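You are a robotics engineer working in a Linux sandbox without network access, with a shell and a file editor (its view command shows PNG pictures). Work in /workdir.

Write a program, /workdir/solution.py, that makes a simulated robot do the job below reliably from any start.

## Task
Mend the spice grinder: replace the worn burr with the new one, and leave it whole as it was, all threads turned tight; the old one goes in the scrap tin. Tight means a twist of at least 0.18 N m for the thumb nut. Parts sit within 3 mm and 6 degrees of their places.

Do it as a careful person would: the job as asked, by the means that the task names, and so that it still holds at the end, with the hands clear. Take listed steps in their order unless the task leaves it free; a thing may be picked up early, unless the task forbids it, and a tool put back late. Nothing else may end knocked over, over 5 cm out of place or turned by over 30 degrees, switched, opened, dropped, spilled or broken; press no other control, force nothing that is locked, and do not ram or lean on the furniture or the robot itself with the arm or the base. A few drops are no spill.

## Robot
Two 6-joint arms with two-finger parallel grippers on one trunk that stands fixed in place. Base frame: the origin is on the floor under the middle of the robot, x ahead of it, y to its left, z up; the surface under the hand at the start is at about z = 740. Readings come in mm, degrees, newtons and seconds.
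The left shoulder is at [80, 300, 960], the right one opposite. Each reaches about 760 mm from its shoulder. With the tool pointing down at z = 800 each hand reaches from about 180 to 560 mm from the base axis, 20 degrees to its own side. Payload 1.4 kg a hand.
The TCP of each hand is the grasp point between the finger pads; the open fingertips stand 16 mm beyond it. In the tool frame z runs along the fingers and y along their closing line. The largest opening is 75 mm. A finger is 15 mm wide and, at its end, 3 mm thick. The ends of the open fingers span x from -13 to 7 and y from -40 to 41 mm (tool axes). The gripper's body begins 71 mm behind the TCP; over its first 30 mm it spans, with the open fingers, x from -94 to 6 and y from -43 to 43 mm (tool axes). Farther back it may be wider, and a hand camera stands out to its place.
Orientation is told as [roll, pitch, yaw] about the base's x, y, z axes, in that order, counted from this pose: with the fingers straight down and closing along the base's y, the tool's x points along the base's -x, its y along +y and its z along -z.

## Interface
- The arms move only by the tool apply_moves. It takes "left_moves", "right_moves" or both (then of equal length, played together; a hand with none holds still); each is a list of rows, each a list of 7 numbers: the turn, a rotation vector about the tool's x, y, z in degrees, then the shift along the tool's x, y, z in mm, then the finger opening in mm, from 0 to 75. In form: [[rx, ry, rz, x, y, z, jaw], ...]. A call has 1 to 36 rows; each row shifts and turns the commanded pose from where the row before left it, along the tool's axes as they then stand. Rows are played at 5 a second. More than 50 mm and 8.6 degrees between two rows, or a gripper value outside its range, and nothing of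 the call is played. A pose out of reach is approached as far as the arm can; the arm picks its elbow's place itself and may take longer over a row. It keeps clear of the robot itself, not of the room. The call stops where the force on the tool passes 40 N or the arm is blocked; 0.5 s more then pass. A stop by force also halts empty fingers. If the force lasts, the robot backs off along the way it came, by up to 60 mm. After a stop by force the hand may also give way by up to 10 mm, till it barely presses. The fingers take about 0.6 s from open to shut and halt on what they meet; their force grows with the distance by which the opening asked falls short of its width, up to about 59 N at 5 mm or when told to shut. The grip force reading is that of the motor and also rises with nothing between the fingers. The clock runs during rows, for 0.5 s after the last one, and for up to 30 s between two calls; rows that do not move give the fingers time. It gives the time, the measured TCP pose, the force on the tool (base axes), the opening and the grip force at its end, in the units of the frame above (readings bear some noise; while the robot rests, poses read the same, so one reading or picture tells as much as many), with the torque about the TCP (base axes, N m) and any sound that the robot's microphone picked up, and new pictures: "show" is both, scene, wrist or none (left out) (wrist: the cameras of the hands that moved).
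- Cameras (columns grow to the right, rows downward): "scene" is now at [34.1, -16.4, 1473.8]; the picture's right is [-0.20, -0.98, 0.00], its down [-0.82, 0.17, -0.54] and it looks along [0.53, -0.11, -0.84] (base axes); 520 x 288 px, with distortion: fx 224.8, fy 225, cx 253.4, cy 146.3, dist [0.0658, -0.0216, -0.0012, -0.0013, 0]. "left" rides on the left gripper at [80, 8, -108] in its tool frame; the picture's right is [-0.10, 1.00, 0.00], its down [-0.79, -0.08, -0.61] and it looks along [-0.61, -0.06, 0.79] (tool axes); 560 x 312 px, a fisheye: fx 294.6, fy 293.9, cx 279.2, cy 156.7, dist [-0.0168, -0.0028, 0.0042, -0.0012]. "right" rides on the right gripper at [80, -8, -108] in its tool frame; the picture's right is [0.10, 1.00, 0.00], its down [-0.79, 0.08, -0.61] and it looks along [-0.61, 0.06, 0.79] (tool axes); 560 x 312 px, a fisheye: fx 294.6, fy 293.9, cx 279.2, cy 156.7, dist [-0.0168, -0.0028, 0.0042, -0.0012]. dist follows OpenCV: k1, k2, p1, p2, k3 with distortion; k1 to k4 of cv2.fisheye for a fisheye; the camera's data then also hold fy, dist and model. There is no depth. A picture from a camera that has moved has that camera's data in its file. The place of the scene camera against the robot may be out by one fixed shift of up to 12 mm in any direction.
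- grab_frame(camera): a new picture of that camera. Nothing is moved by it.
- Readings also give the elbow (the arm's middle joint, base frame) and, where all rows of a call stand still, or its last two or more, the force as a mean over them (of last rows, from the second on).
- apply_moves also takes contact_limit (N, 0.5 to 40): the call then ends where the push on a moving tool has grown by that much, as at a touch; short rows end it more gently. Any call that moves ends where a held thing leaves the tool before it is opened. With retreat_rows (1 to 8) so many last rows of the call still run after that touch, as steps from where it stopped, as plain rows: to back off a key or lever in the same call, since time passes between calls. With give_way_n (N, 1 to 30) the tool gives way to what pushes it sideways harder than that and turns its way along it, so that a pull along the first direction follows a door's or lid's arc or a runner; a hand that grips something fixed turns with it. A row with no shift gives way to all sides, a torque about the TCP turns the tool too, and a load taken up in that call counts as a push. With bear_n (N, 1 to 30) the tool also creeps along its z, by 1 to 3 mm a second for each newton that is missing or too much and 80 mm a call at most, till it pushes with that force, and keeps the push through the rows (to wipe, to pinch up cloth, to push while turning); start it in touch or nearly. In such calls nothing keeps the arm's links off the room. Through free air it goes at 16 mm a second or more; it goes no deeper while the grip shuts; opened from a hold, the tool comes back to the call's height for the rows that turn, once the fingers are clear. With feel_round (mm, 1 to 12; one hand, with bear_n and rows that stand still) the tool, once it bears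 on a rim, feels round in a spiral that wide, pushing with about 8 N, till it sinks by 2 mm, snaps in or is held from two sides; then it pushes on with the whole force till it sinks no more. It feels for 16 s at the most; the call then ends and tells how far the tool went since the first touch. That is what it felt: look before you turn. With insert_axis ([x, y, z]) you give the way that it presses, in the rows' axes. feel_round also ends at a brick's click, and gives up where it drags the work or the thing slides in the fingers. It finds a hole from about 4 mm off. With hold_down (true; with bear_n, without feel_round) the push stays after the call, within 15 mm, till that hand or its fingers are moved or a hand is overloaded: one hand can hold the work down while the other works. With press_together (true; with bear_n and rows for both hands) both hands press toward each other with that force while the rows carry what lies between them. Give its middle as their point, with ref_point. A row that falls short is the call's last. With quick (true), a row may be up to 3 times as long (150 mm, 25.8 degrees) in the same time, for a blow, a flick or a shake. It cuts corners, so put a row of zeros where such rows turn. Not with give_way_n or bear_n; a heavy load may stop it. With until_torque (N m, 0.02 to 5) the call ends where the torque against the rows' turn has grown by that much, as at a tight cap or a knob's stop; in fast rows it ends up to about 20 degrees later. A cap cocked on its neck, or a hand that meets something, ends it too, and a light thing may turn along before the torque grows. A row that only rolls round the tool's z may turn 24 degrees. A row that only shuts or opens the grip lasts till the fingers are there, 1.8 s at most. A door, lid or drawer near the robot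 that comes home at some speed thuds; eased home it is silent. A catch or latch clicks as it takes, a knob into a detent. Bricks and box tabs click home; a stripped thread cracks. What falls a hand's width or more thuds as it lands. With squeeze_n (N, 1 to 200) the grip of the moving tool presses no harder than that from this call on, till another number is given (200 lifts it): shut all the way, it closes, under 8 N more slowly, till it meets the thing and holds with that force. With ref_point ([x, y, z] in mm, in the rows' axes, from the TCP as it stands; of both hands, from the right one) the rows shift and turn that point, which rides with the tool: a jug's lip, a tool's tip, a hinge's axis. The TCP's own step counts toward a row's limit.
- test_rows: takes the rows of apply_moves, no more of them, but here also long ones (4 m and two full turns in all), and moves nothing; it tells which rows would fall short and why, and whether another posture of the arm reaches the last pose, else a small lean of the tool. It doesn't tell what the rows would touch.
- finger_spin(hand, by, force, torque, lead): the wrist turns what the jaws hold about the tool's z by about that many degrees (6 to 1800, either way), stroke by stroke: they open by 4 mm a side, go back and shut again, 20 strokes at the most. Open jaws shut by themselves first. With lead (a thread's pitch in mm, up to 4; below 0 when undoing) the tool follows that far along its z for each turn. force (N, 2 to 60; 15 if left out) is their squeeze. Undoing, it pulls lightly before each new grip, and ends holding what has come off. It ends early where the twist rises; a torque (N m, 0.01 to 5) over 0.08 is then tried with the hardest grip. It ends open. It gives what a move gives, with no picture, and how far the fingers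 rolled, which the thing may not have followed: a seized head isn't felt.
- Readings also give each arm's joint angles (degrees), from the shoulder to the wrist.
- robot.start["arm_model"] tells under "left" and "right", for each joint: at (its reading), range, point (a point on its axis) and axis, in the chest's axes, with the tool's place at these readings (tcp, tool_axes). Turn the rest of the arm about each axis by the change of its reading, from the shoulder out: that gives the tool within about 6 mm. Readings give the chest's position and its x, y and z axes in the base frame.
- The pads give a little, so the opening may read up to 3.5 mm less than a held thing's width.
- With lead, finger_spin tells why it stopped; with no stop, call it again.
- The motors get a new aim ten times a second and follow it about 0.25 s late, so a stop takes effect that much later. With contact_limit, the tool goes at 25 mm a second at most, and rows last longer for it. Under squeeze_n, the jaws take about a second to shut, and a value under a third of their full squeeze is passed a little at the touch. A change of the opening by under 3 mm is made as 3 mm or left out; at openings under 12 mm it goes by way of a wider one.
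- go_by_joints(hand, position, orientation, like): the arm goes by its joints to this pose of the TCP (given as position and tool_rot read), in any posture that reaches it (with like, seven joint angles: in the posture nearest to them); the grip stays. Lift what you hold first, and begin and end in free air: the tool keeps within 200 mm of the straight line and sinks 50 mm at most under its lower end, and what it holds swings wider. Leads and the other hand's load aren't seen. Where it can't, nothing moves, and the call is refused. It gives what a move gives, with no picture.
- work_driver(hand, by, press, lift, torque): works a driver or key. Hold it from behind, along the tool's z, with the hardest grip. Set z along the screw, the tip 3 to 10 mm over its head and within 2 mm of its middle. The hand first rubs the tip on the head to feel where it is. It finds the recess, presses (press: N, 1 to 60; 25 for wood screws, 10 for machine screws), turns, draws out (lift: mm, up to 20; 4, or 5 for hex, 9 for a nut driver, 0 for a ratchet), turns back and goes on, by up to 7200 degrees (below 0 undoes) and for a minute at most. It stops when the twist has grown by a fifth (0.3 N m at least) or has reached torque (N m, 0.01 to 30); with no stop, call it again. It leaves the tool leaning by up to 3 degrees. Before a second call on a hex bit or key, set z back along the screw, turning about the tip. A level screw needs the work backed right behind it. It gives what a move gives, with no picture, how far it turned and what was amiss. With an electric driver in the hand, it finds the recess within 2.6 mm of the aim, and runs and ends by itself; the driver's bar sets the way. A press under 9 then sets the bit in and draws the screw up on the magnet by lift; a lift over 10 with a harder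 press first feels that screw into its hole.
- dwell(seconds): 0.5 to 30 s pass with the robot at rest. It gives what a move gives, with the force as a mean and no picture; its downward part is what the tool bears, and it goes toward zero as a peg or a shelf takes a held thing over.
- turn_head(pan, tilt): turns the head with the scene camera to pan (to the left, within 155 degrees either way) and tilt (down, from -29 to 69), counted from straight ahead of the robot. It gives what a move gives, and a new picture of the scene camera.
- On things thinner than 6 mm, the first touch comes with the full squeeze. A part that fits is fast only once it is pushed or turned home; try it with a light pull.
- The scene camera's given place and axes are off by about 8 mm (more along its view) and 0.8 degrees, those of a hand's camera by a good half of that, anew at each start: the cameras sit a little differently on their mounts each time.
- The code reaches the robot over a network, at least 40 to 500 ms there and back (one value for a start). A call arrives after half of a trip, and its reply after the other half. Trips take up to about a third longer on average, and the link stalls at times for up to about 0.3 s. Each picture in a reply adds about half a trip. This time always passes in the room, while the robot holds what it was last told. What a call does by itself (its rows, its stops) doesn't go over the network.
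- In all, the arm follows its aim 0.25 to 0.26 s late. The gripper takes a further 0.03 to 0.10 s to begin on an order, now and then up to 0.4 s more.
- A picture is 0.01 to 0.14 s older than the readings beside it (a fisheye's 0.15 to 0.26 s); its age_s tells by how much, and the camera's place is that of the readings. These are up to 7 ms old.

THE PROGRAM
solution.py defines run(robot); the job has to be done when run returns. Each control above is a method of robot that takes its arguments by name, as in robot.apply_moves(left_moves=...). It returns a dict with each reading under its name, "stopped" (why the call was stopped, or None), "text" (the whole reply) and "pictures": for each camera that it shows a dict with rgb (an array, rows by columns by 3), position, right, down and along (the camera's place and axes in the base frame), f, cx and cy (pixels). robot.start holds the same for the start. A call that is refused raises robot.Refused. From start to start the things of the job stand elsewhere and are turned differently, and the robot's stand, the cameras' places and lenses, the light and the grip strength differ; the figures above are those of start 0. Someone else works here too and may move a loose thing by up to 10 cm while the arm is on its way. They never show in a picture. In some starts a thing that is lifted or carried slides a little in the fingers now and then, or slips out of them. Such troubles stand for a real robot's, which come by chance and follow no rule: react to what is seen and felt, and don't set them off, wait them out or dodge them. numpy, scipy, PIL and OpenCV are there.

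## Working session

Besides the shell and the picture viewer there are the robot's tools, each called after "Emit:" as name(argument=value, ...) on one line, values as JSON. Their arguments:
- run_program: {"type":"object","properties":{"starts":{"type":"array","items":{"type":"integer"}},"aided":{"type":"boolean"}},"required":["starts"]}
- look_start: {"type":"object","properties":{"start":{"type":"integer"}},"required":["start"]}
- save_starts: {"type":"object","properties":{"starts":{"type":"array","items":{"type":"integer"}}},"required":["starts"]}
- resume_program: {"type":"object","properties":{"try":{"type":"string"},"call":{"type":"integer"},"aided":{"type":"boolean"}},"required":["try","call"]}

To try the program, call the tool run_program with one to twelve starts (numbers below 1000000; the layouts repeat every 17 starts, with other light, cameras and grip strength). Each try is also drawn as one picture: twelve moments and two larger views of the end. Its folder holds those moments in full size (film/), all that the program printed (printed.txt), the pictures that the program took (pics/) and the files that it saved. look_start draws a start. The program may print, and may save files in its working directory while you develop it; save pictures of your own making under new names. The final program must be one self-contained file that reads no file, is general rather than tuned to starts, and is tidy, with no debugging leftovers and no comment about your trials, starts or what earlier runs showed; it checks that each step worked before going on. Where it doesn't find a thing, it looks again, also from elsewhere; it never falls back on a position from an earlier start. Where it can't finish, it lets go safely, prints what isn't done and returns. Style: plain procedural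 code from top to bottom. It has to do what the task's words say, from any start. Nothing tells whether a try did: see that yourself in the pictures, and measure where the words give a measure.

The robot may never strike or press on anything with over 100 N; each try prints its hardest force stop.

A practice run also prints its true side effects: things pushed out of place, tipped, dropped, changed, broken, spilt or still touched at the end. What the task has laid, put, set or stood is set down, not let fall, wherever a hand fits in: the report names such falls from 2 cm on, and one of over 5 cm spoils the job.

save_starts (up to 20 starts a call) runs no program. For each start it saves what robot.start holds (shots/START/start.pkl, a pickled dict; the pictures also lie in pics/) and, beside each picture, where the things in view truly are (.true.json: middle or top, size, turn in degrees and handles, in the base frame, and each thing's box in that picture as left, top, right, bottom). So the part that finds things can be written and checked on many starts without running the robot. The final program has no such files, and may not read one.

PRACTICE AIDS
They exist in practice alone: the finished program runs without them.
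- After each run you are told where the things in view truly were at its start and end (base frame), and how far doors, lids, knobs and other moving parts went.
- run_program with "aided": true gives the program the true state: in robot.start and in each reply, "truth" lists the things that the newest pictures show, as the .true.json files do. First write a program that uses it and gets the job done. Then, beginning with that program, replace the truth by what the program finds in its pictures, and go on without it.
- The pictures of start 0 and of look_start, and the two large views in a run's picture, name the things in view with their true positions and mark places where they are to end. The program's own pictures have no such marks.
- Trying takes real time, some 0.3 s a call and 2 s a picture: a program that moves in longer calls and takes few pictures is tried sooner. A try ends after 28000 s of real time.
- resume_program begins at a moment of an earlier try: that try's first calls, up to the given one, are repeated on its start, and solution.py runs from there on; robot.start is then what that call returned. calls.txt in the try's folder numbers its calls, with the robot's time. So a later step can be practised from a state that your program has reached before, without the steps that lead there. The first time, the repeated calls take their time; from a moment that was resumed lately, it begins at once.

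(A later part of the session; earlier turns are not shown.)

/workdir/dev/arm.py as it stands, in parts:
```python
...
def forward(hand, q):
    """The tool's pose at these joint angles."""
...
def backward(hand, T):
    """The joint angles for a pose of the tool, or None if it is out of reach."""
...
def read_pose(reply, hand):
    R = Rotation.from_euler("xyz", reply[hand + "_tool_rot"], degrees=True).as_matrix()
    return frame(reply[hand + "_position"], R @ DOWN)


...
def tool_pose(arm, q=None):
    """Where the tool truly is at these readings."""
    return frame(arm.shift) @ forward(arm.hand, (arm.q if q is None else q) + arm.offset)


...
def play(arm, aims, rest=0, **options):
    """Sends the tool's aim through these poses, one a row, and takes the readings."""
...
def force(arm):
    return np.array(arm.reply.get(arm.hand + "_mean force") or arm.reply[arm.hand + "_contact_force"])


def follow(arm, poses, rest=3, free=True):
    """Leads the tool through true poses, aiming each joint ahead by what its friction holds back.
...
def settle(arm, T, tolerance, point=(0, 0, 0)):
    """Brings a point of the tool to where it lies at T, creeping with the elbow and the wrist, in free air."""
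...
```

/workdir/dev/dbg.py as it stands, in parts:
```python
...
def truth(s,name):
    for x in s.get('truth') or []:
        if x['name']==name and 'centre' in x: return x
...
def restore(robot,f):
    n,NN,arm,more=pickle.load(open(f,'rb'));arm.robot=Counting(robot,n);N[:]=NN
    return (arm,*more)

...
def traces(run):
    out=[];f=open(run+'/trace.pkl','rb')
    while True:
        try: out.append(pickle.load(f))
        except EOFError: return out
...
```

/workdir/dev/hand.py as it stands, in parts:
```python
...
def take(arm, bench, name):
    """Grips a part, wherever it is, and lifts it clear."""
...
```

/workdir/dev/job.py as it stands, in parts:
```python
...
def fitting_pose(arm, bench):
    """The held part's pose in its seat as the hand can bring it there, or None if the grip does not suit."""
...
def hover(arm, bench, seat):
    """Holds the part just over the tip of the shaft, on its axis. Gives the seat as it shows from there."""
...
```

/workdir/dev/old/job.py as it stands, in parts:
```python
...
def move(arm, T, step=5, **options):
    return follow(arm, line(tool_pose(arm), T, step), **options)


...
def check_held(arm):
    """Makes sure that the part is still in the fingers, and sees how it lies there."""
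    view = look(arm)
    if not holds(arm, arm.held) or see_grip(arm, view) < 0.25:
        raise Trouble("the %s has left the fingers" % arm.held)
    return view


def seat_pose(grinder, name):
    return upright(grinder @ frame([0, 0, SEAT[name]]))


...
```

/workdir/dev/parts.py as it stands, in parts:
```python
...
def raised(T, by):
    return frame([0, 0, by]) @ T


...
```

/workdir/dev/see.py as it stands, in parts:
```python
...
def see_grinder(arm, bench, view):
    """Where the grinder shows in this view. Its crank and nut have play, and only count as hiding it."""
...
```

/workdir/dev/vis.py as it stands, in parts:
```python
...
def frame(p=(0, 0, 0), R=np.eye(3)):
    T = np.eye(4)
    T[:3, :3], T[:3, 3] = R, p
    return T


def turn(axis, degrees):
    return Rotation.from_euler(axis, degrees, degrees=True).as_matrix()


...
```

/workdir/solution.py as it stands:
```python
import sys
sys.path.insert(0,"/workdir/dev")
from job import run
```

```bash
cd /workdir/runs && for s in 1 4 6 8 12 14; do echo == $s; grep -n "TROUBLE\|STOPPED" 015_start$s/log.txt | cut -c1-260; grep "gripped" 015_start$s/log.txt | cut -c1-200; done
```

```text
== 1
278:TROUBLE 503.8 ('the fingers missed the worn burr', 'worn burr')
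418:TROUBLE 732.8 ('the hopper does not come up',)
486:TROUBLE 835.6 ('the nut is not on the shaft', 'nut')
531:TROUBLE 896.6 ('there is no clear way for the hand',)
617:TROUBLE 989.2 ('not to be found: nut',)
646:TROUBLE 1020.6 ('the nut lies out of reach', 'nut')
730:TROUBLE 1097.8 ('not to be found: nut',)
814:TROUBLE 1189.2 ('not to be found: nut',)
900:TROUBLE 1281.5 ('not to be found: nut',)
387.8 gripped w 21.2 32.5 F [-1.53, -0.5, 3.64] T [-0.06, -0.02, -0.05]  base [470, -157, 828] y-82 t0 | crank [481, -190, 909] y-81 t3
417.4 gripped w 18.7 33.4 F [0.06, -0.41, 2.7] T [0.05, 0.16, 0.1]  base [470, -157, 828] y-82 t0 | hopper [476, -155, 855] y-82 t0
460.1 gripped w 44.6 31.5 F [1.01, -0.13, 2.07] T [-0.07, 0.14, -0.05]  base [470, -157, 828] y-82 t0 | ring [475, -155, 827] y-82 t0
554.7 gripped w 31.3 31.6 F [0.21, -0.63, 2.89] T [-0.03, 0.1, 0.0]  base [470, -157, 828] y-82 t0 | worn burr [475, -155, 824] y-83 t0
613.4 gripped w 31.3 32.2 F [-0.16, -0.23, -1.41] T [-0.02, 0.05, -0.01]  base [470, -157, 828] y-82 t0 | new burr [416, -471, 758] y101 t27
676.2 gripped w 44.6 33.1 F [-0.29, 0.1, -2.01] T [-0.04, -0.08, -0.03]  base [467, -157, 828] y-81 t0 | ring [368, -265, 755] y-96 t0
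730.5 gripped w 18.7 32.8 F [0.58, 0.3, 3.43] T [-0.1, 0.21, 0.04]  base [467, -157, 828] y-81 t0 | hopper [362, 106, 777] y-47 t0
778.8 gripped w 21.2 32.5 F [0.77, -0.53, 3.29] T [0.05, 0.08, 0.04]  base [467, -157, 828] y-81 t0 | crank [393, -25, 758] y-46 t0
810.1 gripped w 25.2 31.1 F [-0.59, 0.43, 2.55] T [-0.07, 0.02, -0.1]  base [467, -157, 828] y-81 t0 | nut [439, 37, 749] y14 t1
== 4
444.2 gripped w 21.8 31.8 F [-1.61, -0.51, 2.87] T [0.03, 0.02, -0.04]  base [490, -269, 828] y-91 t0 | crank [495, -304, 909] y-91 t4
476.3 gripped w 19.2 31.3 F [-0.65, -0.55, 2.41] T [-0.06, 0.07, -0.02]  base [490, -269, 828] y-91 t0 | hopper [496, -269, 855] y-91 t0
510.9 gripped w 45.1 33.0 F [-0.01, -0.74, 2.82] T [-0.04, 0.19, 0.01]  base [490, -269, 828] y-91 t0 | ring [496, -268, 827] y-91 t0
549.2 gripped w 31.7 31.1 F [-0.97, -0.99, 2.79] T [-0.02, 0.09, 0.02]  base [490, -269, 828] y-91 t0 | worn burr [496, -268, 824] y-93 t0
604.7 gripped w 31.4 31.9 F [-0.11, 0.39, 2.26] T [0.08, 0.04, 0.03]  base [490, -269, 828] y-91 t0 | new burr [499, -491, 762] y-131 t0
663.9 gripped w 45.1 32.6 F [-0.43, 0.5, 2.06] T [-0.12, 0.06, -0.02]  base [490, -269, 828] y-91 t0 | ring [341, 26, 755] y-45 t0
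763.4 gripped w 19.2 31.4 F [-0.46, -0.74, 2.49] T [0.13, 0.04, 0.03]  base [490, -269, 828] y-91 t0 | hopper [427, -130, 777] y-70 t0
819.7 gripped w 21.1 30.4 F [0.39, -0.19, 3.98] T [-0.04, 0.09, 0.01]  base [490, -269, 828] y-91 t0 | crank [378, 92, 758] y-34 t0
869.9 gripped w 24.6 32.2 F [-1.06, -0.48, 3.11] T [-0.02, 0.09, -0.03]  base [490, -269, 828] y-91 t0 | nut [513, -84, 749] y-49 t0
== 6
270:TROUBLE 503.9 ('the fingers missed the worn burr', 'worn burr')
320:STOPPED stopped in row 7 (right hand): the force on the tool passed its limit at 40 N (the readings are from after the stop); the commanded pose is now the measured one , 1001.0] | right joints allow a turn about the tool's z of: [110.0, -120.0] | chest po
321:TROUBLE 583.8 ('the arm was stopped (stopped in row 7 (right hand): the force on the tool passed its limit at 40 N (the readings are from after the stop); the commanded pose is now the measured one)',)
327:TROUBLE 597.0 ('the new burr is not where it was', 'new burr')
384.2 gripped w 21.4 31.2 F [-1.27, -0.02, 3.25] T [-0.04, 0.08, 0.03]  base [453, -232, 828] y-95 t0 | crank [457, -268, 908] y-94 t4
423.4 gripped w 18.4 31.5 F [-2.86, -0.43, 0.2] T [0.1, -0.04, 0.0]  base [453, -232, 828] y-95 t0 | hopper [460, -233, 855] y-96 t0
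462.0 gripped w 44.9 31.8 F [-0.44, 0.61, 2.68] T [0.0, 0.13, 0.02]  base [453, -232, 828] y-95 t0 | ring [459, -233, 827] y-95 t0
554.5 gripped w 30.9 30.4 F [-0.13, -0.74, 3.31] T [-0.07, 0.14, 0.01]  base [453, -232, 828] y-95 t0 | worn burr [459, -232, 824] y-96 t0
663.5 gripped w 31.3 30.0 F [-2.2, 3.34, 1.97] T [-0.05, -0.02, -0.01] ['stops so far: 1, the hardest at 40 N'] base [453, -232, 828] y-95 t0 | new burr [491, -509, 759] y-104 t30
701.5 gripped w 31.3 31.0 F [-3.46, -1.25, 2.25] T [0.04, 0.03, 0.05] ['stops so far: 1, the hardest at 40 N'] base [453, -232, 828] y-95 t0 | new burr [514, -87, 752] y-105 t0
736.7 gripped w 31.2 31.1 F [0.35, 0.2, -1.32] T [0.03, 0.0, -0.01] ['stops so far: 1, the hardest at 40 N'] base [453, -232, 828] y-95 t0 | new burr [366, 100, 752] y-79 t0
791.9 gripped w 45.1 30.8 F [0.41, -0.27, 3.14] T [-0.01, 0.07, -0.02] ['stops so far: 1, the hardest at 40 N'] base [453, -232, 828] y-95 t0 | ring [367, -353, 755] y-84 t0
852.9 gripped w 18.4 31.4 F [-1.77, -0.9, 0.68] T [0.03, -0.01, -0.03] ['stops so far: 1, the hardest at 40 N'] base [453, -232, 828] y-95 t0 | hopper [375, -85, 777] y-72 t0
900.8 gripped w 21.1 29.9 F [0.09, -0.42, 3.45] T [-0.2, 0.05, 0.03] ['stops so far: 1, the hardest at 40 N'] base [453, -232, 828] y-95 t0 | crank [375, 41, 758] y-38 t0
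939.0 gripped w 25.1 31.0 F [0.34, -0.41, 2.81] T [-0.08, 0.09, 0.06] ['stops so far: 1, the hardest at 40 N'] base [453, -232, 828] y-95 t0 | nut [474, -18, 749] y-113 t0
== 8
380:TROUBLE 719.1 ('the hopper does not come up',)
406.2 gripped w 21.3 32.6 F [-0.37, 0.34, 2.91] T [-0.02, 0.08, 0.03]  base [477, -206, 828] y-125 t0 | crank [462, -238, 908] y-125 t4
437.5 gripped w 19.2 31.4 F [-0.23, -0.14, 2.55] T [0.08, 0.14, 0.05]  base [477, -206, 828] y-125 t0 | hopper [482, -210, 855] y-126 t0
480.6 gripped w 45.3 32.7 F [-0.11, -0.72, 2.6] T [0.03, 0.14, 0.04]  base [477, -206, 828] y-125 t0 | ring [482, -210, 827] y-125 t0
519.5 gripped w 31.0 30.6 F [-0.22, -0.23, 2.87] T [0.02, 0.11, -0.04]  base [477, -206, 828] y-125 t0 | worn burr [482, -209, 824] y-122 t0
574.1 gripped w 31.8 31.0 F [0.6, 0.19, 2.13] T [0.0, 0.07, -0.01]  base [477, -206, 828] y-125 t0 | new burr [601, -538, 762] y40 t0
636.6 gripped w 45.3 32.6 F [-0.17, 0.23, 2.62] T [-0.11, 0.1, -0.05]  base [477, -206, 828] y-125 t0 | ring [481, -374, 755] y-147 t0
716.2 gripped w 19.2 31.1 F [-0.65, -1.21, 2.8] T [0.06, 0.08, -0.01]  base [477, -206, 828] y-125 t0 | hopper [372, 97, 777] y-85 t0
771.9 gripped w 21.1 30.3 F [-0.8, -0.7, 3.14] T [-0.01, 0.15, 0.02]  base [477, -206, 828] y-125 t0 | crank [408, -54, 758] y-48 t0
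825.2 gripped w 24.8 31.5 F [-0.14, -0.4, 3.0] T [-0.01, 0.03, 0.09]  base [477, -206, 828] y-125 t0 | nut [446, 24, 749] y-158 t0
== 12
292:TROUBLE 530.3 ('the fingers missed the worn burr', 'worn burr')
413.9 gripped w 21.5 33.9 F [-1.21, -0.29, 3.54] T [-0.04, 0.08, -0.03]  base [381, -228, 828] y-85 t0 | crank [390, -262, 909] y-85 t2
451.7 gripped w 19.2 30.3 F [-2.99, -0.28, -0.5] T [0.0, -0.05, 0.08]  base [381, -228, 828] y-85 t0 | hopper [387, -228, 855] y-86 t0
490.9 gripped w 44.8 30.2 F [-1.47, -0.59, 2.92] T [0.06, 0.13, 0.04]  base [381, -228, 828] y-85 t0 | ring [387, -229, 827] y-86 t0
582.4 gripped w 31.4 31.0 F [0.03, -0.71, 2.72] T [0.0, 0.08, 0.03]  base [381, -228, 828] y-85 t0 | worn burr [386, -228, 824] y-85 t0
641.3 gripped w 31.8 34.3 F [0.89, 0.1, 12.49] T [-0.01, -0.07, 0.03]  base [381, -228, 828] y-85 t0 | new burr [411, -564, 752] y-39 t0
728.0 gripped w 31.4 34.1 F [0.21, 0.15, 2.83] T [0.09, 0.04, -0.01]  base [381, -228, 828] y-85 t0 | new burr [363, -459, 752] y-8 t0
791.9 gripped w 44.8 30.4 F [0.14, -0.05, 2.87] T [-0.05, 0.06, 0.05]  base [380, -228, 828] y-86 t0 | ring [341, 75, 755] y-45 t0
858.4 gripped w 19.2 31.1 F [-0.5, -0.9, 3.45] T [0.05, 0.12, 0.02]  base [381, -228, 828] y-86 t0 | hopper [348, -74, 777] y-60 t0
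915.8 gripped w 21.1 33.6 F [3.33, 2.45, -0.23] T [0.05, -0.04, -0.04]  base [381, -228, 828] y-86 t0 | crank [433, -25, 758] y-49 t0
955.2 gripped w 24.4 30.4 F [-1.06, -1.58, 2.99] T [-0.06, 0.03, 0.0]  base [381, -228, 828] y-86 t0 | nut [385, 87, 749] y-89 t0
== 14
341:TROUBLE 644.7 ('the ring is not where it was', 'ring')
410:TROUBLE 765.8 ('the hopper does not come up',)
490:TROUBLE 910.2 ('the fingers missed the nut', 'nut')
537:TROUBLE 962.1 ('not to be found: nut',)
597:TROUBLE 1039.0 ('not to be found: nut',)
657:TROUBLE 1116.3 ('not to be found: nut',)
717:TROUBLE 1193.5 ('not to be found: nut',)
764:TROUBLE 1249.7 ('not to be found: nut',)
824:TROUBLE 1327.2 ('not to be found: nut',)
428.2 gripped w 21.4 34.2 F [-0.68, 0.47, 4.15] T [-0.02, 0.01, 0.01]  base [494, -136, 828] y-121 t0 | crank [481, -169, 908] y-121 t4
461.0 gripped w 19.2 34.6 F [-0.37, 0.41, 2.61] T [-0.05, 0.21, -0.09]  base [494, -136, 828] y-121 t0 | hopper [499, -139, 855] y-121 t0
500.4 gripped w 45.0 35.3 F [-0.42, -0.07, 2.84] T [-0.05, 0.16, -0.04]  base [494, -136, 828] y-121 t0 | ring [498, -139, 827] y-121 t0
541.4 gripped w 31.6 32.6 F [-0.79, 0.4, 2.66] T [-0.05, 0.07, -0.01]  base [494, -136, 828] y-121 t0 | worn burr [499, -139, 824] y-122 t0
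594.7 gripped w 31.6 32.6 F [-0.42, 0.38, 2.76] T [-0.01, 0.12, -0.04]  base [494, -136, 828] y-121 t0 | new burr [559, -442, 762] y9 t0
704.3 gripped w 45.2 34.5 F [-1.34, 0.3, -1.26] T [-0.01, -0.09, 0.0]  base [494, -136, 828] y-121 t0 | ring [292, -118, 755] y-111 t0
763.2 gripped w 19.0 34.8 F [-3.15, -4.92, 0.92] T [-0.03, -0.03, 0.0]  base [494, -136, 828] y-121 t0 | hopper [353, 108, 777] y-116 t0
820.9 gripped w 21.2 32.2 F [1.03, 0.2, 3.9] T [-0.13, 0.09, -0.02]  base [494, -136, 828] y-121 t0 | crank [366, -7, 758] y-40 t0
866.1 gripped w 24.6 33.8 F [-4.11, -3.94, 2.05] T [-0.02, 0.02, -0.01]  base [494, -136, 828] y-121 t0 | nut [429, 40, 749] y-93 t0
```

```bash
cd /workdir/runs && python3 - <<'E'
import sys; sys.path.insert(0,'/workdir/dev')
import dbg
for s,t0 in ((1,503.8),(6,503.9),(12,530.3)):
    tr=dbg.traces('015_start%d'%s)
    for x in tr:
        if t0-6<x['t']<t0+5: print(s,x['t'],len(x['rows']),x['rows'][-1][-1],x['w'],x['gf'],x['F'],x['F1'])
E
sed -n 262,345p 015_start6/log.txt | grep -v "   try" | cut -c1-250
```

```text
1 498.1 3 54.0 54.4 0.1 [0.32, 0.65, 2.63] [0.2, 0.7, 1.8]
1 499.4 3 54.0 54.4 0.0 [-0.31, 0.81, 2.19] [-0.7, -0.4, 1.2]
1 500.5 3 54.0 54.4 0.0 [-1.44, -0.23, 1.99] [-1.5, -0.3, 1.6]
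1 501.6 3 54.0 54.4 0.1 [-1.32, -0.29, 1.69] [-2.0, 0.1, 2.3]
1 502.8 3 54.0 54.4 0.0 [0.07, 0.6, 1.86] [-0.6, -0.4, 2.0]
1 503.8 1 0.0 52.9 33.1 [0.43, 0.67, 2.82] [-1.5, 0.5, 3.2]
1 504.9 3 0.0 52.9 32.8 [-1.11, -0.05, 3.37] [-1.3, 0.3, 3.4]
1 506.3 2 54.0 53.6 0.1 [-0.53, 0.22, 2.12] [0.5, 0.3, 1.2]
1 507.9 5 54.0 53.6 0.1 [-0.33, 0.35, -1.92] [-0.8, 0.2, -2.1]
6 499.2 5 54.0 53.9 0.1 [-0.2, 1.18, 3.09] [0.0, 0.4, 3.6]
6 500.4 3 54.0 53.9 0.0 [-0.88, 1.03, 3.08] [-0.1, 0.8, 3.5]
6 501.6 3 54.0 53.9 0.0 [-0.85, 1.05, 3.45] [-1.2, 0.6, 4.0]
6 502.9 3 54.0 54.0 0.7 [0.01, 1.25, 3.09] [-0.1, 0.9, 2.5]
6 503.9 1 0.0 52.9 31.4 [-0.32, 1.07, 2.77] [0.2, 0.1, 2.6]
6 505.1 3 0.0 52.9 30.9 [-0.41, 0.87, 3.35] [-0.6, 1.0, 3.4]
6 506.6 2 54.0 54.4 0.6 [-0.38, 0.87, 2.61] [0.0, 0.3, 2.4]
6 508.2 5 54.0 54.3 0.1 [0.33, 0.33, -2.05] [0.4, 0.5, -1.8]
12 526.6 7 54.0 54.4 0.1 [-0.58, 0.67, 2.45] [-0.1, 0.9, 3.1]
12 528.7 5 54.0 54.4 0.1 [-0.19, 0.31, 2.79] [-0.3, -0.5, 3.0]
12 530.3 1 0.0 52.9 30.5 [0.06, 0.29, 2.96] [-0.1, 0.8, 2.3]
12 531.5 3 0.0 52.9 30.2 [0.2, -0.08, 2.5] [0.4, 0.2, 2.6]
12 533.7 2 54.0 53.3 1.6 [-0.28, 0.35, 2.49] [0.1, -0.3, 2.5]
  part ring 62 0.5 [ 0.08 -0.31  0.8  -0.72  0.56  0.32]
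===== 05 worn burr t 488.2 view 62 bias [ 0.05 -0.22 -0.09  0.43 -0.65 -0.06]
CHECKPOINT 05_worn_burr call 244
  choose worn burr cost 4 pitch 45 side 0 1 22 lean 45
  travel 20 954 0 [ 455.25 -233.12  862.79] 9 9 6
  grinder 63 0.72 [ 0.17  0.61  0.32 -0.09  0.18 -0.01]
  grinder 64 0.7 [ 0.21 -1.48  0.4  -0.09  0.01 -0.29]
  settle 3 [-0.34 -0.41 -0.16]
TROUBLE 503.9 ('the fingers missed the worn burr', 'worn burr')
  travel 20 959 0 [ 297.47 -100.74 1010.  ] 5 12 1
  travel 20 1010 0 [ 359.44 -219.77 1010.  ] 1 7 1
  travel 20 1007 0 [ 365.29 -353.83 1010.  ] 1 7 1
  travel 20 1010 0 [ 322.89 -464.27 1010.  ] 1 6 1
  recognise worn burr 0.51 [ 457.68 -231.79  811.91] [ 0.   -0.01  1.  ] 0
  travel 20 953 0 [ 418.82 -209.17  893.72] 1 14 4
  travel 20 892 0 [ 428.59 -266.19  893.72] 1 13 1
  travel 20 891 0 [ 413.33 -239.46  893.72] 1 7 1
  recognise worn burr 0.62 [ 461.85 -231.38  812.22] [-0.   -0.02  1.  ] 1
  choose worn burr cost 4 pitch 45 side 0 1 22 lean 45
  travel 20 922 0 [ 455.25 -233.12  862.79] 3 6 4
  grinder 72 0.75 [-0.09  1.84  0.58  0.07  0.12  0.2 ]
  grinder 73 0.71 [-0.34  1.36  0.48 -0.03  0.07  0.06]
  settle 0 [-0.55  0.32  0.89]
554.5 gripped w 30.9 30.4 F [-0.13, -0.74, 3.31] T [-0.07, 0.14, 0.01]  base [453, -232, 828] y-95 t0 | worn burr [459, -232, 824] y-96 t0
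  lift [ 1.63 -1.09 -3.25  0.1  -0.3   0.11]
  lift [ 1.07  0.    0.63  0.1  -0.41 -0.32]
  lift [ 0.77  0.24  1.1  -0.17 -0.22  0.32]
  lift [-5.58  0.69 -3.96  0.15  1.4   0.1 ]
  grip 74 0.74 [ 0.45  0.12 -0.22 -0.07 -0.34  0.09] w 30.9
  travel 20 960 0 [533.36 132.59 820.  ] 2 9 16
  part tin 75 0.66 [-3.67 -8.77  7.38  1.35 -1.29 -4.25]
  tin 48 0 drop 0.5 [576.16 166.35 768.91]
  travel 20 813 0 [576.16 166.35 813.91] 1 3 1
  grip 76 0.8 [ 0.22 -0.02 -0.22 -0.04 -0.16  0.03] w 30.9
  part tin 76 0.53 [ 5.03  2.46 10.92  2.34 -1.83  0.59]
  tin 48 0 drop 0.5 [581.18 168.82 768.97]
  settle 2 [1.09 1.08 1.1 ]
580.5 down w 30.9 30.3 F [4.79, 5.05, 2.89] T [-0.15, 0.18, -0.03]  base [453, -232, 828] y-95 t0 | worn burr [576, 166, 756] y-63 t1
STOPPED stopped in row 7 (right hand): the force on the tool passed its limit at 40 N (the readings are from after the stop); the commanded pose is now the measured one , 1001.0] | right joints allow a turn about the tool's z of: [110.0, -120.0] | ch
TROUBLE 583.8 ('the arm was stopped (stopped in row 7 (right hand): the force on the tool passed its limit at 40 N (the readings are from after the stop); the commanded pose is now the measured one)',)
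===== 06 new burr t 586.7 view 76 bias [-0.27 -0.45  0.16 -0.39 -0.32 -0.26]
CHECKPOINT 06_new_burr call 295
  choose new burr cost 0 pitch 45 side 0 0 22 lean 45
  travel 20 896 0 [ 487.15 -507.87  796.17] 16 19 6
  part new burr 77 0.26 [ 1.33  2.98  1.09 -0.19 -0.08 -0.09]
TROUBLE 597.0 ('the new burr is not where it was', 'new burr')
  travel 20 963 0 [ 297.47 -100.74 1010.  ] 7 18 1
  travel 20 1010 0 [ 359.44 -219.77 1010.  ] 1 7 1
  travel 20 1010 0 [ 365.29 -353.83 1010.  ] 1 7 1
  travel 20 1010 0 [ 322.89 -464.27 1010.  ] 1 6 1
  recognise board 0.56 [ 526.82 -445.24  733.24] [0.04 0.05 1.  ] -238
  travel 20 815 0 [ 502.5  -407.38  815.  ] 1 9 1
  travel 20 813 0 [ 485.31 -462.62  815.  ] 1 13 1
  travel 20 811 0 [ 483.85 -431.87  815.  ] 1 7 1
```

```bash
cd /workdir/runs && python3 - <<'E'
import sys; sys.path.insert(0,'/workdir/dev')
import dbg
from arm import *
tr=dbg.traces('015_start6')
for x in tr:
    if 568<x['t']<598: 
        T=forward('right',x['q']);C=forward('right',x['qc'])
        print(x['t'],len(x['rows']),x['rows'][-1][-1],x['w'],x['gf'],x['F'],x['F1'],x['T'],T[:3,3],C[:3,3],x['q'])
E
ls 015_start6 | grep -v "^v\|^o\|^cp"; ls 015_start6/film; cat /workdir/dev/mos.py; grep -c "" 015_start6/calls.txt; sed -n 288,297p 015_start6/calls.txt | cut -c1-300
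```

```text
570.2 31 0.0 30.9 30.2 [-6.78, -5.58, 0.11] [-9.0, -7.3, 0.1] [0.05, -0.07, -0.07] [521.4 146.8 829.4] [520.33 143.71 820.06] [43.8  70.   35.88 33.78 90.12  4.5 ]
572.8 8 0.0 30.9 30.6 [-5.36, -4.58, 0.66] [-3.2, -1.8, 0.6] [-0.07, 0.06, 0.04] [561.2 177.6 822.1] [567.75 176.58 829.97] [43.67 77.06 30.17 20.51 91.6   5.19]
575.8 10 0.0 30.9 30.6 [-19.06, -17.09, 2.36] [-15.3, -14.7, 2.0] [0.01, 0.1, -0.07] [565.1 182.3 793.9] [571.63 183.82 803.75] [43.47 80.98 29.46 16.05 90.3   4.45]
577.0 3 0.0 30.9 30.3 [-6.16, -5.13, 1.72] [-5.4, -4.5, 2.3] [-0.05, 0.12, 0.01] [566.1 182.6 793.2] [571.17 177.32 793.4 ] [43.51 81.87 27.78 16.86 90.63  4.48]
578.3 3 0.0 30.9 30.2 [-3.5, -2.48, 1.14] [-10.7, -8.9, 2.7] [0.1, 0.0, 0.01] [567.2 181.3 792.9] [568.99 173.25 789.33] [43.5  81.7  28.23 16.54 91.17  4.35]
580.5 8 0.0 30.9 30.3 [4.79, 5.05, 2.89] [5.3, 6.0, 2.4] [-0.15, 0.18, -0.03] [573.6 188.3 793.5] [567.35 178.84 778.96] [43.43 83.04 27.36 13.16 90.75  4.9 ]
581.9 2 42.0 41.9 0.1 [-0.94, -0.07, 1.39] [3.7, 3.2, 0.6] [-0.05, 0.04, 0.01] [569.7 184.2 787. ] [567.35 178.84 778.96] [43.4  82.73 28.28 14.25 90.73  4.92]
583.8 7 42.0 41.9 0.1 [-24.77, -23.06, -0.99] [3.4, 4.4, -1.7] [-0.05, 0.05, -0.01] [554.5 169.4 776.4] [574.31 180.42 841.21] [43.41 80.94 30.39 20.14 90.8   4.52]
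585.0 3 42.0 41.9 0.0 [7.9, 7.38, -2.54] [7.6, 6.2, -0.4] [-0.05, 0.15, 0.03] [558.4 173.2 784.6] [554.5 169.4 776.4] [43.43 80.87 29.58 19.5  90.86  4.59]
586.7 5 42.0 41.9 0.1 [-1.29, -1.23, -1.92] [-1.1, -1.5, -2.2] [0.06, -0.03, 0.01] [565.1 178.5 832.6] [563.09 177.53 832.66] [43.38 77.04 28.48 21.22 90.89  4.48]
594.8 36 54.0 53.9 0.1 None [-0.9, 0.9, 2.5] [0.02, 0.1, 0.04] [ 475.4 -518.9  863.4] [ 476.8  -519.07  802.31] [-29.24  21.   121.01 -12.39  86.43   2.03]
597.0 8 54.0 53.9 0.1 [-0.19, -0.64, 2.45] [-0.6, -0.6, 1.9] [-0.04, 0.08, 0.02] [ 478.8 -520.3  806.9] [ 476.8  -519.07  802.31] [-29.22  30.63 123.92 -25.66  86.44   2.39]
calls.txt
film
film.png
log.txt
pics
printed.txt
solution.py
trace.pkl
00_0s.png
01_47s.png
02_95s.png
03_132s.png
04_203s.png
05_292s.png
06_416s.png
07_577s.png
08_800s.png
09_939s.png
10_1100s.png
11_1227s.png
import sys,cv2,numpy as np
# usage: mos.py out cols scale files...
out=sys.argv[1];cols=int(sys.argv[2]);sc=float(sys.argv[3])
ims=[]
for f in sys.argv[4:]:
    im=cv2.imread(f)
    if im is None: continue
    if f.endswith(('_left.png','_right.png')): im=im[::-1,::-1]
    im=cv2.resize(im,None,fx=sc,fy=sc,interpolation=cv2.INTER_CUBIC)
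    cv2.putText(im,f.split('/')[-1][:-4],(3,14),cv2.FONT_HERSHEY_SIMPLEX,.5,(0,255,255),1)
    ims.append(im)
H=max(i.shape[0] for i in ims);W=max(i.shape[1] for i in ims)
ims=[cv2.copyMakeBorder(i,0,H-i.shape[0],0,W-i.shape[1],cv2.BORDER_CONSTANT) for i in ims]
while len(ims)%cols: ims.append(ims[0]*0)
cv2.imwrite(out,np.vstack([np.hstack(ims[i:i+cols]) for i in range(0,len(ims),cols)]))
684
288 577.0 s apply_moves
289 578.3 s apply_moves
290 580.5 s apply_moves
291 580.6 s grab_frame
292 581.9 s apply_moves
293 583.8 s apply_moves
294 585.0 s apply_moves
295 586.7 s apply_moves
296 594.8 s apply_moves
297 597.0 s apply_moves
```

```bash
cd /workdir/runs && grep -n "down w\|parking" 015_start14/log.txt | cut -c1-200; sed -n 335,412p 015_start14/log.txt | grep -v "   try" | cut -c1-200; cat 015_start14/printed.txt | tail -30
```

```text
207:  parking [426.73  39.87 761.07] cost -25 pitch 30 side 0 margin 45
211:401.7 down w 24.6 34.0 F [-0.27, -1.28, 5.05] T [-0.02, 0.18, 0.07]  base [494, -136, 828] y-121 t0 | nut [429, 39, 749] y-93 t0
223:  parking [336.52  16.13 768.4 ] cost -21 pitch 31 side 0 margin 45
227:442.9 down w 21.4 33.9 F [-0.49, -0.12, 3.32] T [-0.09, 0.04, 0.0]  base [494, -136, 828] y-121 t0 | crank [365, -8, 760] y-41 t3
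242:  parking [348.05 108.69 812.01] cost -19 pitch 30 side -30 margin 45
246:481.8 down w 19.2 34.5 F [-1.86, -1.08, 3.32] T [-0.1, 0.16, -0.04]  base [494, -136, 828] y-121 t0 | hopper [352, 109, 777] y-117 t0
261:  parking [ 342.46 -110.74  764.97] cost -17 pitch 45 side 0 margin 45
265:523.9 down w 44.6 33.5 F [-2.22, -2.24, 2.26] T [-0.01, 0.12, -0.01]  base [494, -136, 828] y-121 t0 | ring [351, -109, 756] y-111 t1
288:569.4 down w 31.6 32.7 F [-6.47, -4.65, 2.21] T [-0.04, 0.04, -0.06]  base [494, -136, 828] y-121 t0 | worn burr [627, 154, 770] y-103 t16
332:629.6 down w 31.6 32.8 F [-0.44, 0.78, 3.82] T [-0.02, 0.14, -0.06]  base [494, -136, 828] y-121 t0 | new burr [499, -140, 824] y45 t0
396:740.3 down w 45.2 34.9 F [-1.16, -0.14, 2.78] T [-0.11, 0.17, 0.07]  base [494, -136, 828] y-121 t0 | ring [500, -139, 827] y-140 t0
426:796.3 down w 18.8 34.4 F [0.21, -0.11, 3.0] T [-0.04, 0.11, -0.03]  base [494, -136, 828] y-121 t0 | hopper [499, -139, 855] y-120 t1
451:845.3 down w 21.2 32.2 F [-0.71, 0.46, 3.23] T [0.06, 0.13, 0.04]  base [494, -136, 828] y-121 t0 | crank [482, -168, 910] y-121 t1
480:887.0 down w 24.4 33.2 F [-0.43, -1.58, 2.7] T [0.0, 0.02, 0.05]  base [494, -136, 828] y-121 t0 | nut [499, -138, 924] y-116 t1
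638.3 fitted w 45.6 0.0 F [-0.64, 0.54, -2.22] T [0.06, -0.04, 0.01]  base [494, -136, 828] y-121 t0 | new burr [499, -140, 824] y45 t0 | ring [351, -109, 755] y-111 t0 | hopper [352, 108, 777] y-117 
===== 07 ring t 638.3 view 76 bias [ 0.49  0.14  0.67 -0.68  0.28  0.61]
CHECKPOINT 07_ring call 304
  choose ring cost 0 pitch 45 side 0 0 22 lean 45
  travel 20 934 0 [ 345.36 -109.42  794.34] 5 7 8
  part ring 77 0.18 [-14.88  23.67  -0.3   -1.21  -0.53  -0.15]
TROUBLE 644.7 ('the ring is not where it was', 'ring')
  travel 20 838 0 [ 297.47 -100.74 1010.  ] 1 17 1
  travel 20 1008 0 [ 359.44 -219.77 1010.  ] 1 7 1
  travel 20 1009 0 [ 365.29 -353.83 1010.  ] 1 7 1
  travel 20 1009 0 [ 322.89 -464.27 1010.  ] 1 6 1
  recognise ring 0.59 [ 290.16 -118.26  766.66] [ 0.01 -0.02 -1.  ] -3
  travel 20 881 0 [ 220.37 -116.35  881.77] 1 22 1
  travel 20 861 0 [ 281.16 -162.56  821.77] 1 15 3
  travel 20 857 0 [ 235.35 -161.83  881.77] 3 7 1
  recognise ring 0.68 [ 292.72 -115.43  739.09] [0.02 0.01 1.  ] -4
  choose ring cost 2 pitch 45 side 10 0 22 lean 45
  travel 20 931 0 [ 288.03 -120.72  791.58] 4 6 8
  part ring 85 0.58 [-0.02 -0.95  2.23  0.43 -0.66 -0.1 ]
  part ring 86 0.58 [ 0.79  0.91  0.09 -0.05 -0.58  0.38]
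  settle 5 [-0.86  0.12  0.67]
  part ring 87 0.64 [ 0.01  0.34  0.2  -0.25 -0.03  0.36]
704.3 gripped w 45.2 34.5 F [-1.34, 0.3, -1.26] T [-0.01, -0.09, 0.0]  base [494, -136, 828] y-121 t0 | ring [292, -118, 755] y-111 t0
  lift [-2.4  -2.01 -5.28 -1.03  1.07  0.24]
  grip 88 0.71 [ 1.02 -0.14 -1.18  0.05  0.15 -0.1 ] w 45.2
  travel 20 975 0 [ 494.86 -139.86  957.81] 10 10 2
  grip 89 0.77 [ 0.13 -0.04 -0.23 -0.11  0.1   0.08] w 45.2
  grinder 89 0.82 [ 2.21 -1.58  0.7  -0.02 -0.28 -0.06]
  hover [-0.04  5.41  5.84 -0.08  1.09 -0.26]
  settle 3 [0.68 0.43 0.76]
  grip 90 0.77 [ 0.1  -0.   -0.09 -0.11  0.03  0.08] w 45.2
  grinder 90 0.86 [ 3.04 -1.08  1.97  0.09 -0.34 -0.05]
  hover [-0.11  0.22 -0.51 -0.43  0.6   0.33]
  sink 0 91.7 [-0.25  0.29 -2.78  0.04 -0.19 -0.06] [0.02 0.32 1.11]
  sink 0 76.4 [-1.19  0.23 -3.48 -0.24  0.03  0.63] [0.09 0.78 0.94]
  sink 0 61.1 [-0.65  0.31 -3.07  0.26 -0.02 -0.58] [-0.11  0.23  1.1 ]
  sink 0 45.9 [-0.86  1.02 -2.45  0.02 -0.09  0.54] [-0.16  0.56  1.33]
  sink 0 30.6 [-0.94  0.76 -3.23  0.24 -0.13  0.05] [0.13 0.65 1.33]
  sink 0 15.3 [-0.82 -0.72 -3.42 -0.43  0.39  0.26] [-0.44  0.48  0.9 ]
  sink 0 0.0 [ 0.62  0.13  3.8   0.07 -0.08 -0.39] [-4.63 -0.91  8.63]
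  sink 1 0.0 [-0.54  0.26 -0.69  0.11  0.04 -0.22] [-1.16 -0.14  2.78]
740.3 down w 45.2 34.9 F [-1.16, -0.14, 2.78] T [-0.11, 0.17, 0.07]  base [494, -136, 828] y-121 t0 | ring [500, -139, 827] y-140 t0
  grinder 91 0.85 [ 1.06 -1.01  2.14  0.01 -0.04  0.03]
  on shaft ring 0.65 [ 0.28 -0.27  0.57 -1.11  2.11 -0.09]
744.0 fitted w 59.2 0.0 F [-0.39, 0.18, -3.32] T [-0.01, -0.05, 0.03]  base [494, -136, 828] y-121 t0 | new burr [500, -139, 824] y46 t0 | ring [500, -139, 827] y-140 t0 | hopper [352, 108, 777] y-117
===== 08 hopper t 744.0 view 91 bias [ 0.92  0.16  0.46 -0.85  0.41  0.57]
CHECKPOINT 08_hopper call 360
  choose hopper cost 0 pitch 30 side 0 0 22 lean 30
  travel 20 944 0 [350.79 108.39 844.98] 6 9 7
  part hopper 92 0.6 [-0.34 -0.58 -1.42 -0.2  -0.14  0.  ]
  part hopper 93 0.58 [-0.23  0.42 -0.4   0.11  0.14  0.04]
  settle 4 [-0.08 -0.31  0.11]
  part hopper 94 0.58 [-1.97  1.53 -0.01 -0.01 -0.06 -0.12]
763.2 gripped w 19.0 34.8 F [-3.15, -4.92, 0.92] T [-0.03, -0.03, 0.0]  base [494, -136, 828] y-121 t0 | hopper [353, 108, 777] y-116 t0
  lift [ -3.5   -7.03 -10.82  -2.22   1.4    0.18]
TROUBLE 765.8 ('the hopper does not come up',)
  travel 20 1024 0 [ 497.87 -141.64 1005.16] 9 10 2
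  grip 95 0.7 [-0.35  0.28 -0.3  -0.46 -0.52  0.27] w 18.8
ring: the ring is not where it was
hopper: the hopper does not come up
nut: the fingers missed the nut
nut: not to be found: nut
nut: not to be found: nut
nut: not to be found: nut
nut: not to be found: nut
nut: not to be found: nut
nut: not to be found: nut
Not done: turn the nut tight; set the crank straight
```

```bash
cd /workdir/runs && sed -n 455,492p 015_start14/log.txt | grep -v "   try" | cut -c1-200; echo; sed -n 455,488p 015_start1/log.txt | grep -v "   try" | cut -c1-200; for s in 4 6 8 12; do echo == $s; awk '/===== 10/,/screw 1 /' 015_start$s/log.txt | grep "hover\|sink\|down\|fitted\|on shaft" | cut -c1-200; done
```

```text
===== 10 nut t 848.9 view 104 bias [ 0.26  0.15  1.33 -0.72  0.33  0.24]
CHECKPOINT 10_nut call 424
  choose nut cost 0 pitch 30 side 0 0 22 lean 30
  travel 20 952 0 [425.86  41.03 792.17] 2 8 10
  part nut 105 0.67 [-0.38 -1.21 -1.66  0.09  0.08  0.07]
  part nut 106 0.67 [-0.26  0.27  0.39  0.12 -0.09 -0.02]
  settle 2 [-0.09 -0.08 -1.15]
  part nut 107 0.67 [ 0.5  -0.45  0.08 -0.03  0.07  0.05]
866.1 gripped w 24.6 33.8 F [-4.11, -3.94, 2.05] T [-0.02, 0.02, -0.01]  base [494, -136, 828] y-121 t0 | nut [429, 40, 749] y-93 t0
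  lift [-0.13 -2.78 -5.85 -0.32  0.81 -0.67]
  grip 108 0.72 [ 1.06 -0.02  0.52  0.03 -0.18 -0.02] w 24.6
  travel 20 972 0 [ 496.9 -138.9  953.4] 11 6 2
  grip 109 0.84 [-0.    0.08  0.1  -0.02  0.02  0.01] w 24.4
  grinder 109 0.81 [ 0.33  0.11  0.74  0.07 -0.17  0.06]
  hover [ 1.59 -3.23  6.78 -0.58  0.9   0.29]
  settle 3 [-0.04 -0.44 -0.24]
  grip 110 0.85 [-0.04  0.04  0.03 -0.03 -0.01  0.01] w 24.4
  grinder 110 0.84 [ 0.13  0.63  1.74  0.07 -0.07 -0.03]
  hover [-0.11 -0.92 -1.25 -0.45 -0.55 -0.81]
  settle 1 [-0.23 -0.16 -0.85]
  grip 111 0.87 [-0.03  0.02  0.04 -0.02  0.01  0.01] w 24.4
  grinder 111 0.78 [-0.16  1.62  2.03  0.17 -0.04  0.  ]
  hover [-0.   -0.79 -1.16 -0.27 -0.48 -0.71]
  sink 0 5.5 [ 2.31 -0.34  2.53 -0.04 -0.82 -0.06] [0.   0.13 1.29]
  sink 1 5.5 [ 0.69  2.03  1.43  0.27 -0.72 -0.26] [-0.43 -1.58  2.7 ]
887.0 down w 24.4 33.2 F [-0.43, -1.58, 2.7] T [0.0, 0.02, 0.05]  base [494, -136, 828] y-121 t0 | nut [499, -138, 924] y-116 t1
  grinder 112 0.7 [-0.28  0.95  0.8   0.14  0.05  0.06]
  on shaft nut 0.44 [  0.13   0.42 -16.89  -0.67   0.59   0.43]
894.4 fitted w 38.4 0.0 F [-7.54, -5.09, -3.02] T [0.11, 0.01, 0.05]  base [494, -136, 828] y-121 t0 | new burr [500, -139, 824] y46 t0 | ring [500, -139, 827] y-140 t0 | hopper [499, -139, 855] y-120
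  travel 10 956 0 [ 501.16 -142.12  956.63] 1 23 1
  grinder 113 0.8 [ 1.14 -1.19  1.22 -0.   -0.19  0.02]
  on shaft nut 0.42 [  0.38  -0.22 -17.54  -0.42   1.11  -0.15]
  grinder 114 0.68 [ 0.94 -0.83  1.37  0.05 -0.25  0.27]
  on shaft nut 0.47 [  0.07   0.08 -16.97   0.42  -0.49   0.01]
  settle 1 [-0.72 -0.47 -0.66]
TROUBLE 910.2 ('the fingers missed the nut', 'nut')
  travel 20 958 0 [ 297.47 -100.74 1010.  ] 1 12 1
  travel 20 1010 0 [ 359.44 -219.77 1010.  ] 1 7 1

  grinder 107 0.81 [-1.78 -0.98  1.47 -0.15  0.1   0.09]
  hover [ 0.75 -0.15 -0.06 -0.02 -0.12 -0.26]
  sink 0 13.5 [ 0.81  0.98  1.07  0.19 -0.39  0.05] [0.12 0.12 1.68]
  sink 0 0.0 [ 0.22 -1.11 -0.2   0.32 -0.69  0.1 ] [0.07 0.41 1.82]
795.6 down w 21.2 31.8 F [0.07, 0.41, 1.82] T [0.03, 0.07, -0.08]  base [467, -157, 828] y-81 t0 | crank [478, -190, 912] y-81 t1
  grinder 108 0.73 [ 0.09 -2.    1.72  0.11 -0.17  0.06]
  on shaft crank 0.73 [ 0.17  0.18  0.43  2.65  1.55 -2.1 ]
798.5 fitted w 36.0 0.0 F [0.02, 0.52, -3.08] T [0.04, -0.03, -0.03]  base [467, -157, 828] y-81 t0 | new burr [474, -156, 824] y-149 t0 | ring [474, -157, 827] y-80 t0 | hopper [474, -156, 855] y-82 
===== 10 nut t 798.5 view 108 bias [ 0.37  0.31 -0.86  0.01  0.09  0.13]
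CHECKPOINT 10_nut call 436
  choose nut cost 0 pitch 30 side 0 0 22 lean 30
  travel 20 953 0 [431.15  39.88 793.78] 2 6 10
  part nut 109 0.67 [ 0.91 -1.88 -1.54  0.27  0.08  0.01]
  part nut 110 0.67 [ 0.53 -0.31  0.2   0.12 -0.06 -0.06]
  settle 0 [ 0.09 -0.59  0.31]
  part nut 111 0.71 [-1.07  0.5   0.07  0.02 -0.03  0.03]
810.1 gripped w 25.2 31.1 F [-0.59, 0.43, 2.55] T [-0.07, 0.02, -0.1]  base [467, -157, 828] y-81 t0 | nut [439, 37, 749] y14 t1
  lift [-1.24 -1.11 -5.64 -0.43  0.46 -0.12]
  grip 112 0.63 [-0.3   0.3  -0.23 -0.29 -0.16  0.17] w 25.2
  travel 20 953 0 [ 471.31 -155.88  953.54] 10 6 2
  grip 113 0.78 [-0.13 -0.    0.1  -0.22 -0.08  0.12] w 25.2
  grinder 113 0.82 [-1.34 -1.21  0.1  -0.06 -0.05  0.12]
  hover [ 6.04 -2.94 14.46  0.01  0.18 -0.67]
  settle 5 [ 0.6   0.54 -0.18]
  grip 114 0.75 [-0.1   0.12  0.19 -0.18 -0.07  0.09] w 25.2
  grinder 114 0.81 [-1.34 -0.31  1.03  0.14 -0.04  0.22]
  hover [ 0.7   0.43 -1.22  0.2  -0.56 -0.21]
  sink 0 5.5 [-0.02  1.05  1.61  0.38 -0.52  0.49] [0.61 0.41 1.81]
828.9 down w 25.2 30.9 F [0.61, 0.41, 1.81] T [-0.08, 0.09, -0.06]  base [467, -157, 828] y-81 t0 | nut [474, -156, 923] y-8 t1
  grinder 115 0.86 [-2.54 -0.8   0.96 -0.03  0.2  -0.01]
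  on shaft nut 0.26 [-0.01 -0.04 -1.74  0.96  0.68 -0.21]
TROUBLE 835.6 ('the nut is not on the shaft', 'nut')
  travel 20 980 0 [ 297.47 -100.74  980.  ] 1 12 1
  travel 20 980 0 [ 359.44 -219.77 1010.  ] 1 7 1
== 4
  hover [-0.49 -7.2   9.29 -0.02  0.84 -0.32]
  hover [-0.16  0.17 -0.73  0.    0.17 -0.68]
  sink 0 5.5 [ 0.31  0.24 -0.39 -0.02 -0.04  0.22] [ 0.33 -0.23  3.75]
885.0 down w 24.6 31.7 F [0.33, -0.23, 3.75] T [0.08, 0.13, -0.06]  base [490, -269, 828] y-91 t0 | nut [496, -269, 920] y-71 t0
  on shaft nut 0.77 [-0.28  0.13  5.2  -0.23 -0.29 -0.02]
891.9 fitted w 38.7 0.0 F [-7.04, -1.9, -2.44] T [0.09, -0.06, 0.0]  base [490, -269, 828] y-91 t0 | new burr [497, -269, 824] y-104 t0 | ring [496, -269, 827] y-92 t0 | hopper [496, -270, 855] y-92 t
  on shaft nut 0.65 [-0.38  0.49  5.59  0.08 -0.08  0.13]
  on shaft nut 0.65 [-0.38  0.12  5.87 -0.31 -0.35 -0.05]
== 6
  hover [-5.64 -4.43  6.4   0.79  0.91  0.04]
  hover [ 0.85 -1.41  1.23  0.33 -1.29 -0.72]
  hover [ 0.54 -0.23  0.18  0.87 -1.25 -0.76]
  sink 0 5.5 [ 1.18  0.1   3.64  0.08 -1.11 -0.06] [ 0.05 -0.85  2.18]
  sink 1 5.5 [ 0.63  0.66  2.56  0.13 -1.01 -0.21] [-1.35 -1.64  3.97]
  sink 2 5.5 [ 1.23 -1.65  2.5  -0.08 -0.68  0.09] [-6.28 -1.22  0.12]
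959.2 down w 25.1 30.7 F [-6.28, -1.22, 0.12] T [-0.03, -0.02, -0.02] ['stops so far: 1, the hardest at 40 N'] base [453, -232, 828] y-95 t0 | nut [460, -232, 923] y-137 t1
  on shaft nut 0.69 [-0.39 -0.49  5.97  0.15 -0.51 -0.1 ]
966.4 fitted w 39.0 0.0 F [0.88, -0.43, -2.09] T [0.01, -0.02, 0.03] ['stops so far: 1, the hardest at 40 N'] base [453, -232, 828] y-95 t0 | new burr [460, -233, 824] y-124 t0 | ring [460, -233, 827]
  on shaft nut 0.64 [-0.24  0.24  8.04  0.52  0.08 -0.13]
  on shaft nut 0.58 [-0.61 -0.3   5.56  0.19 -0.61  0.13]
== 8
  hover [-2.6  -8.07 10.59 -0.31  0.94 -1.01]
  hover [-0.4  -0.87 -0.76 -0.64 -0.22 -0.37]
  hover [-0.03 -0.69 -0.97 -0.48 -0.   -0.27]
  sink 0 5.5 [ 1.45 -0.91  3.08 -0.21 -0.48  0.27] [-0.23  0.18  3.51]
  sink 1 5.5 [ 1.17  0.45  2.61 -0.19 -0.58  0.27] [ 0.33 -1.01  6.93]
  sink 2 5.5 [ 1.71 -2.12  2.46  0.05 -0.49  0.12] [0.92 0.37 7.16]
849.4 down w 24.4 30.3 F [0.92, 0.37, 7.16] T [-0.07, 0.07, -0.07]  base [477, -206, 828] y-125 t0 | nut [483, -209, 924] y176 t0
  on shaft nut 0.73 [-0.43 -0.34  5.74  0.17 -0.57  0.05]
857.0 fitted w 39.4 0.0 F [-5.6, -3.07, -2.51] T [-0.02, -0.06, 0.04]  base [477, -206, 828] y-125 t0 | new burr [483, -210, 824] y78 t0 | ring [483, -210, 827] y-126 t0 | hopper [483, -209, 855] y-12
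  on shaft nut 0.63 [ 0.69 -0.68  7.65  1.64  0.54 -0.08]
  on shaft nut 0.66 [-0.5  -0.39  5.77  0.31 -0.47 -0.19]
== 12
  hover [-3.37 -0.49 13.35  0.19  0.18 -0.65]
  hover [ 0.94  0.76  0.35  0.29 -1.2   0.44]
  hover [ 0.34  0.37  0.31  0.32 -1.02  0.44]
  sink 0 5.5 [ 1.15  0.17  3.65  0.21 -1.25 -0.36] [ 0.15 -0.72  2.39]
  sink 1 5.5 [ 0.48  1.72 -0.2   0.47 -0.56  0.29] [-0.21  0.19  3.39]
981.7 down w 24.4 30.1 F [-0.21, 0.19, 3.39] T [-0.02, 0.1, -0.07]  base [381, -228, 828] y-86 t0 | nut [387, -228, 920] y-126 t0
  on shaft nut 0.77 [-0.24 -0.14  5.24 -0.35 -0.34  0.01]
989.2 fitted w 38.5 0.1 F [0.26, -0.58, -2.14] T [0.06, -0.01, 0.02]  base [381, -228, 828] y-86 t0 | new burr [387, -228, 824] y30 t0 | ring [387, -228, 827] y-93 t0 | hopper [387, -228, 855] y-87 t0
  on shaft nut 0.59 [-0.25  0.41  5.43 -0.11 -0.21  0.04]
  on shaft nut 0.54 [-0.26  0.13  5.79 -0.01 -0.51  0.09]
```

```bash
cd /workdir
cat dev/use.sh; cat > dev/x8.py <<'E'
from job import *
def true_nut(arm):
    s=arm.robot.grab_frame(camera='right'); x=dbg.truth(s,'thumb nut'); return x and x['centre']
def seen(arm,bench):
    g=see_grinder(arm,bench,check_held(arm))
    return gap(tool_pose(arm)@arm.grip, seat_pose(g,'nut'))[:3]
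def stir(arm,tool,axis,reach,turns=3):
    n=8*turns
    poses=[frame(turn('z',45*k)@[reach*(k+2)/(n+2),0,0])@tool for k in range(n)]
    follow(arm,poses+[tool],free=False)
def run(robot):
    arm,bench=dbg.restore(robot,'/workdir/runs/015_start14/cp_10_nut.pkl'); dbg.AIDED=True
    take(arm,bench,'nut')
    seat0=fitting_pose(arm,bench)
    for mode in ('own','builtin'):
        for k,(r,a) in enumerate([(1.5,0),(1.5,180),(2.5,90),(2.5,270),(2.5,0),(2.5,180)]):
            seat=hover(arm,bench,seat0)
            tool=frame(turn('z',a)@[r,0,0])@seat@inv(arm.grip)
            settle(arm,raised(tool,13),0.6,arm.grip[:3,3])
            if mode=='own':
                move(arm,raised(tool,1.5),3,free=False)
                log('EXP',mode,r,a,'down',gap(tool_pose(arm)@arm.grip,seat)[:3],force(arm),seen(arm,bench),true_nut(arm))
                stir(arm,raised(tool,1.5),seat[:3,3],4)
                log('EXP',mode,r,a,'stir',gap(tool_pose(arm)@arm.grip,seat)[:3],force(arm),seen(arm,bench),true_nut(arm))
                move(arm,raised(tool,26),4,free=False)
            else:
                down=tool_pose(arm)[:3,:3].T@[0,0,-1]
                arm.reply=arm.robot.apply_moves(right_moves=[[0,0,0,0,0,0,0]]*2,bear_n=8,feel_round=4,insert_axis=[float(v) for v in down])
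                arm.q=backward('right',read_pose(arm.reply,'right'))
                log('EXP text',arm.reply['stopped'],[l for l in arm.reply['text'].split('\n') if not l.startswith(('left','chest','head'))])
                log('EXP',mode,r,a,'feel',gap(tool_pose(arm)@arm.grip,seat)[:3],force(arm),seen(arm,bench),true_nut(arm),'aim-read',gap(arm.aim,read_pose(arm.reply,'right')))
                play(arm,[],4)
                log('EXP',mode,r,a,'rest',gap(tool_pose(arm)@arm.grip,seat)[:3],force(arm))
                was=arm.aim; play(arm,[raised(was,z) for z in (6,12,18,24,30,36)],4)
                log('EXP',mode,r,a,'up',gap(tool_pose(arm)@arm.grip,seat)[:3],force(arm),'aim-read',gap(arm.aim,read_pose(arm.reply,'right')))
                A=raised(read_pose(arm.reply,'right'),5)
                rot=Rotation.from_matrix(A[:3,:3]@DOWN).as_euler('xyz',degrees=True)
                arm.reply=arm.robot.go_by_joints(hand='right',position=[float(v) for v in A[:3,3]],orientation=[float(v) for v in rot])
                arm.aim=A;arm.q=backward('right',read_pose(arm.reply,'right'))
                log('EXP joints',arm.reply['t'],arm.reply['stopped'],'aim-read',gap(arm.aim,read_pose(arm.reply,'right')))
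E
dev/use.sh x8; cat solution.py
```

```text
#!/bin/bash
printf 'import sys\nsys.path.insert(0,"/workdir/dev")\nfrom %s import run\n' $1 > /workdir/solution.py
import sys
sys.path.insert(0,"/workdir/dev")
from x8 import run
```

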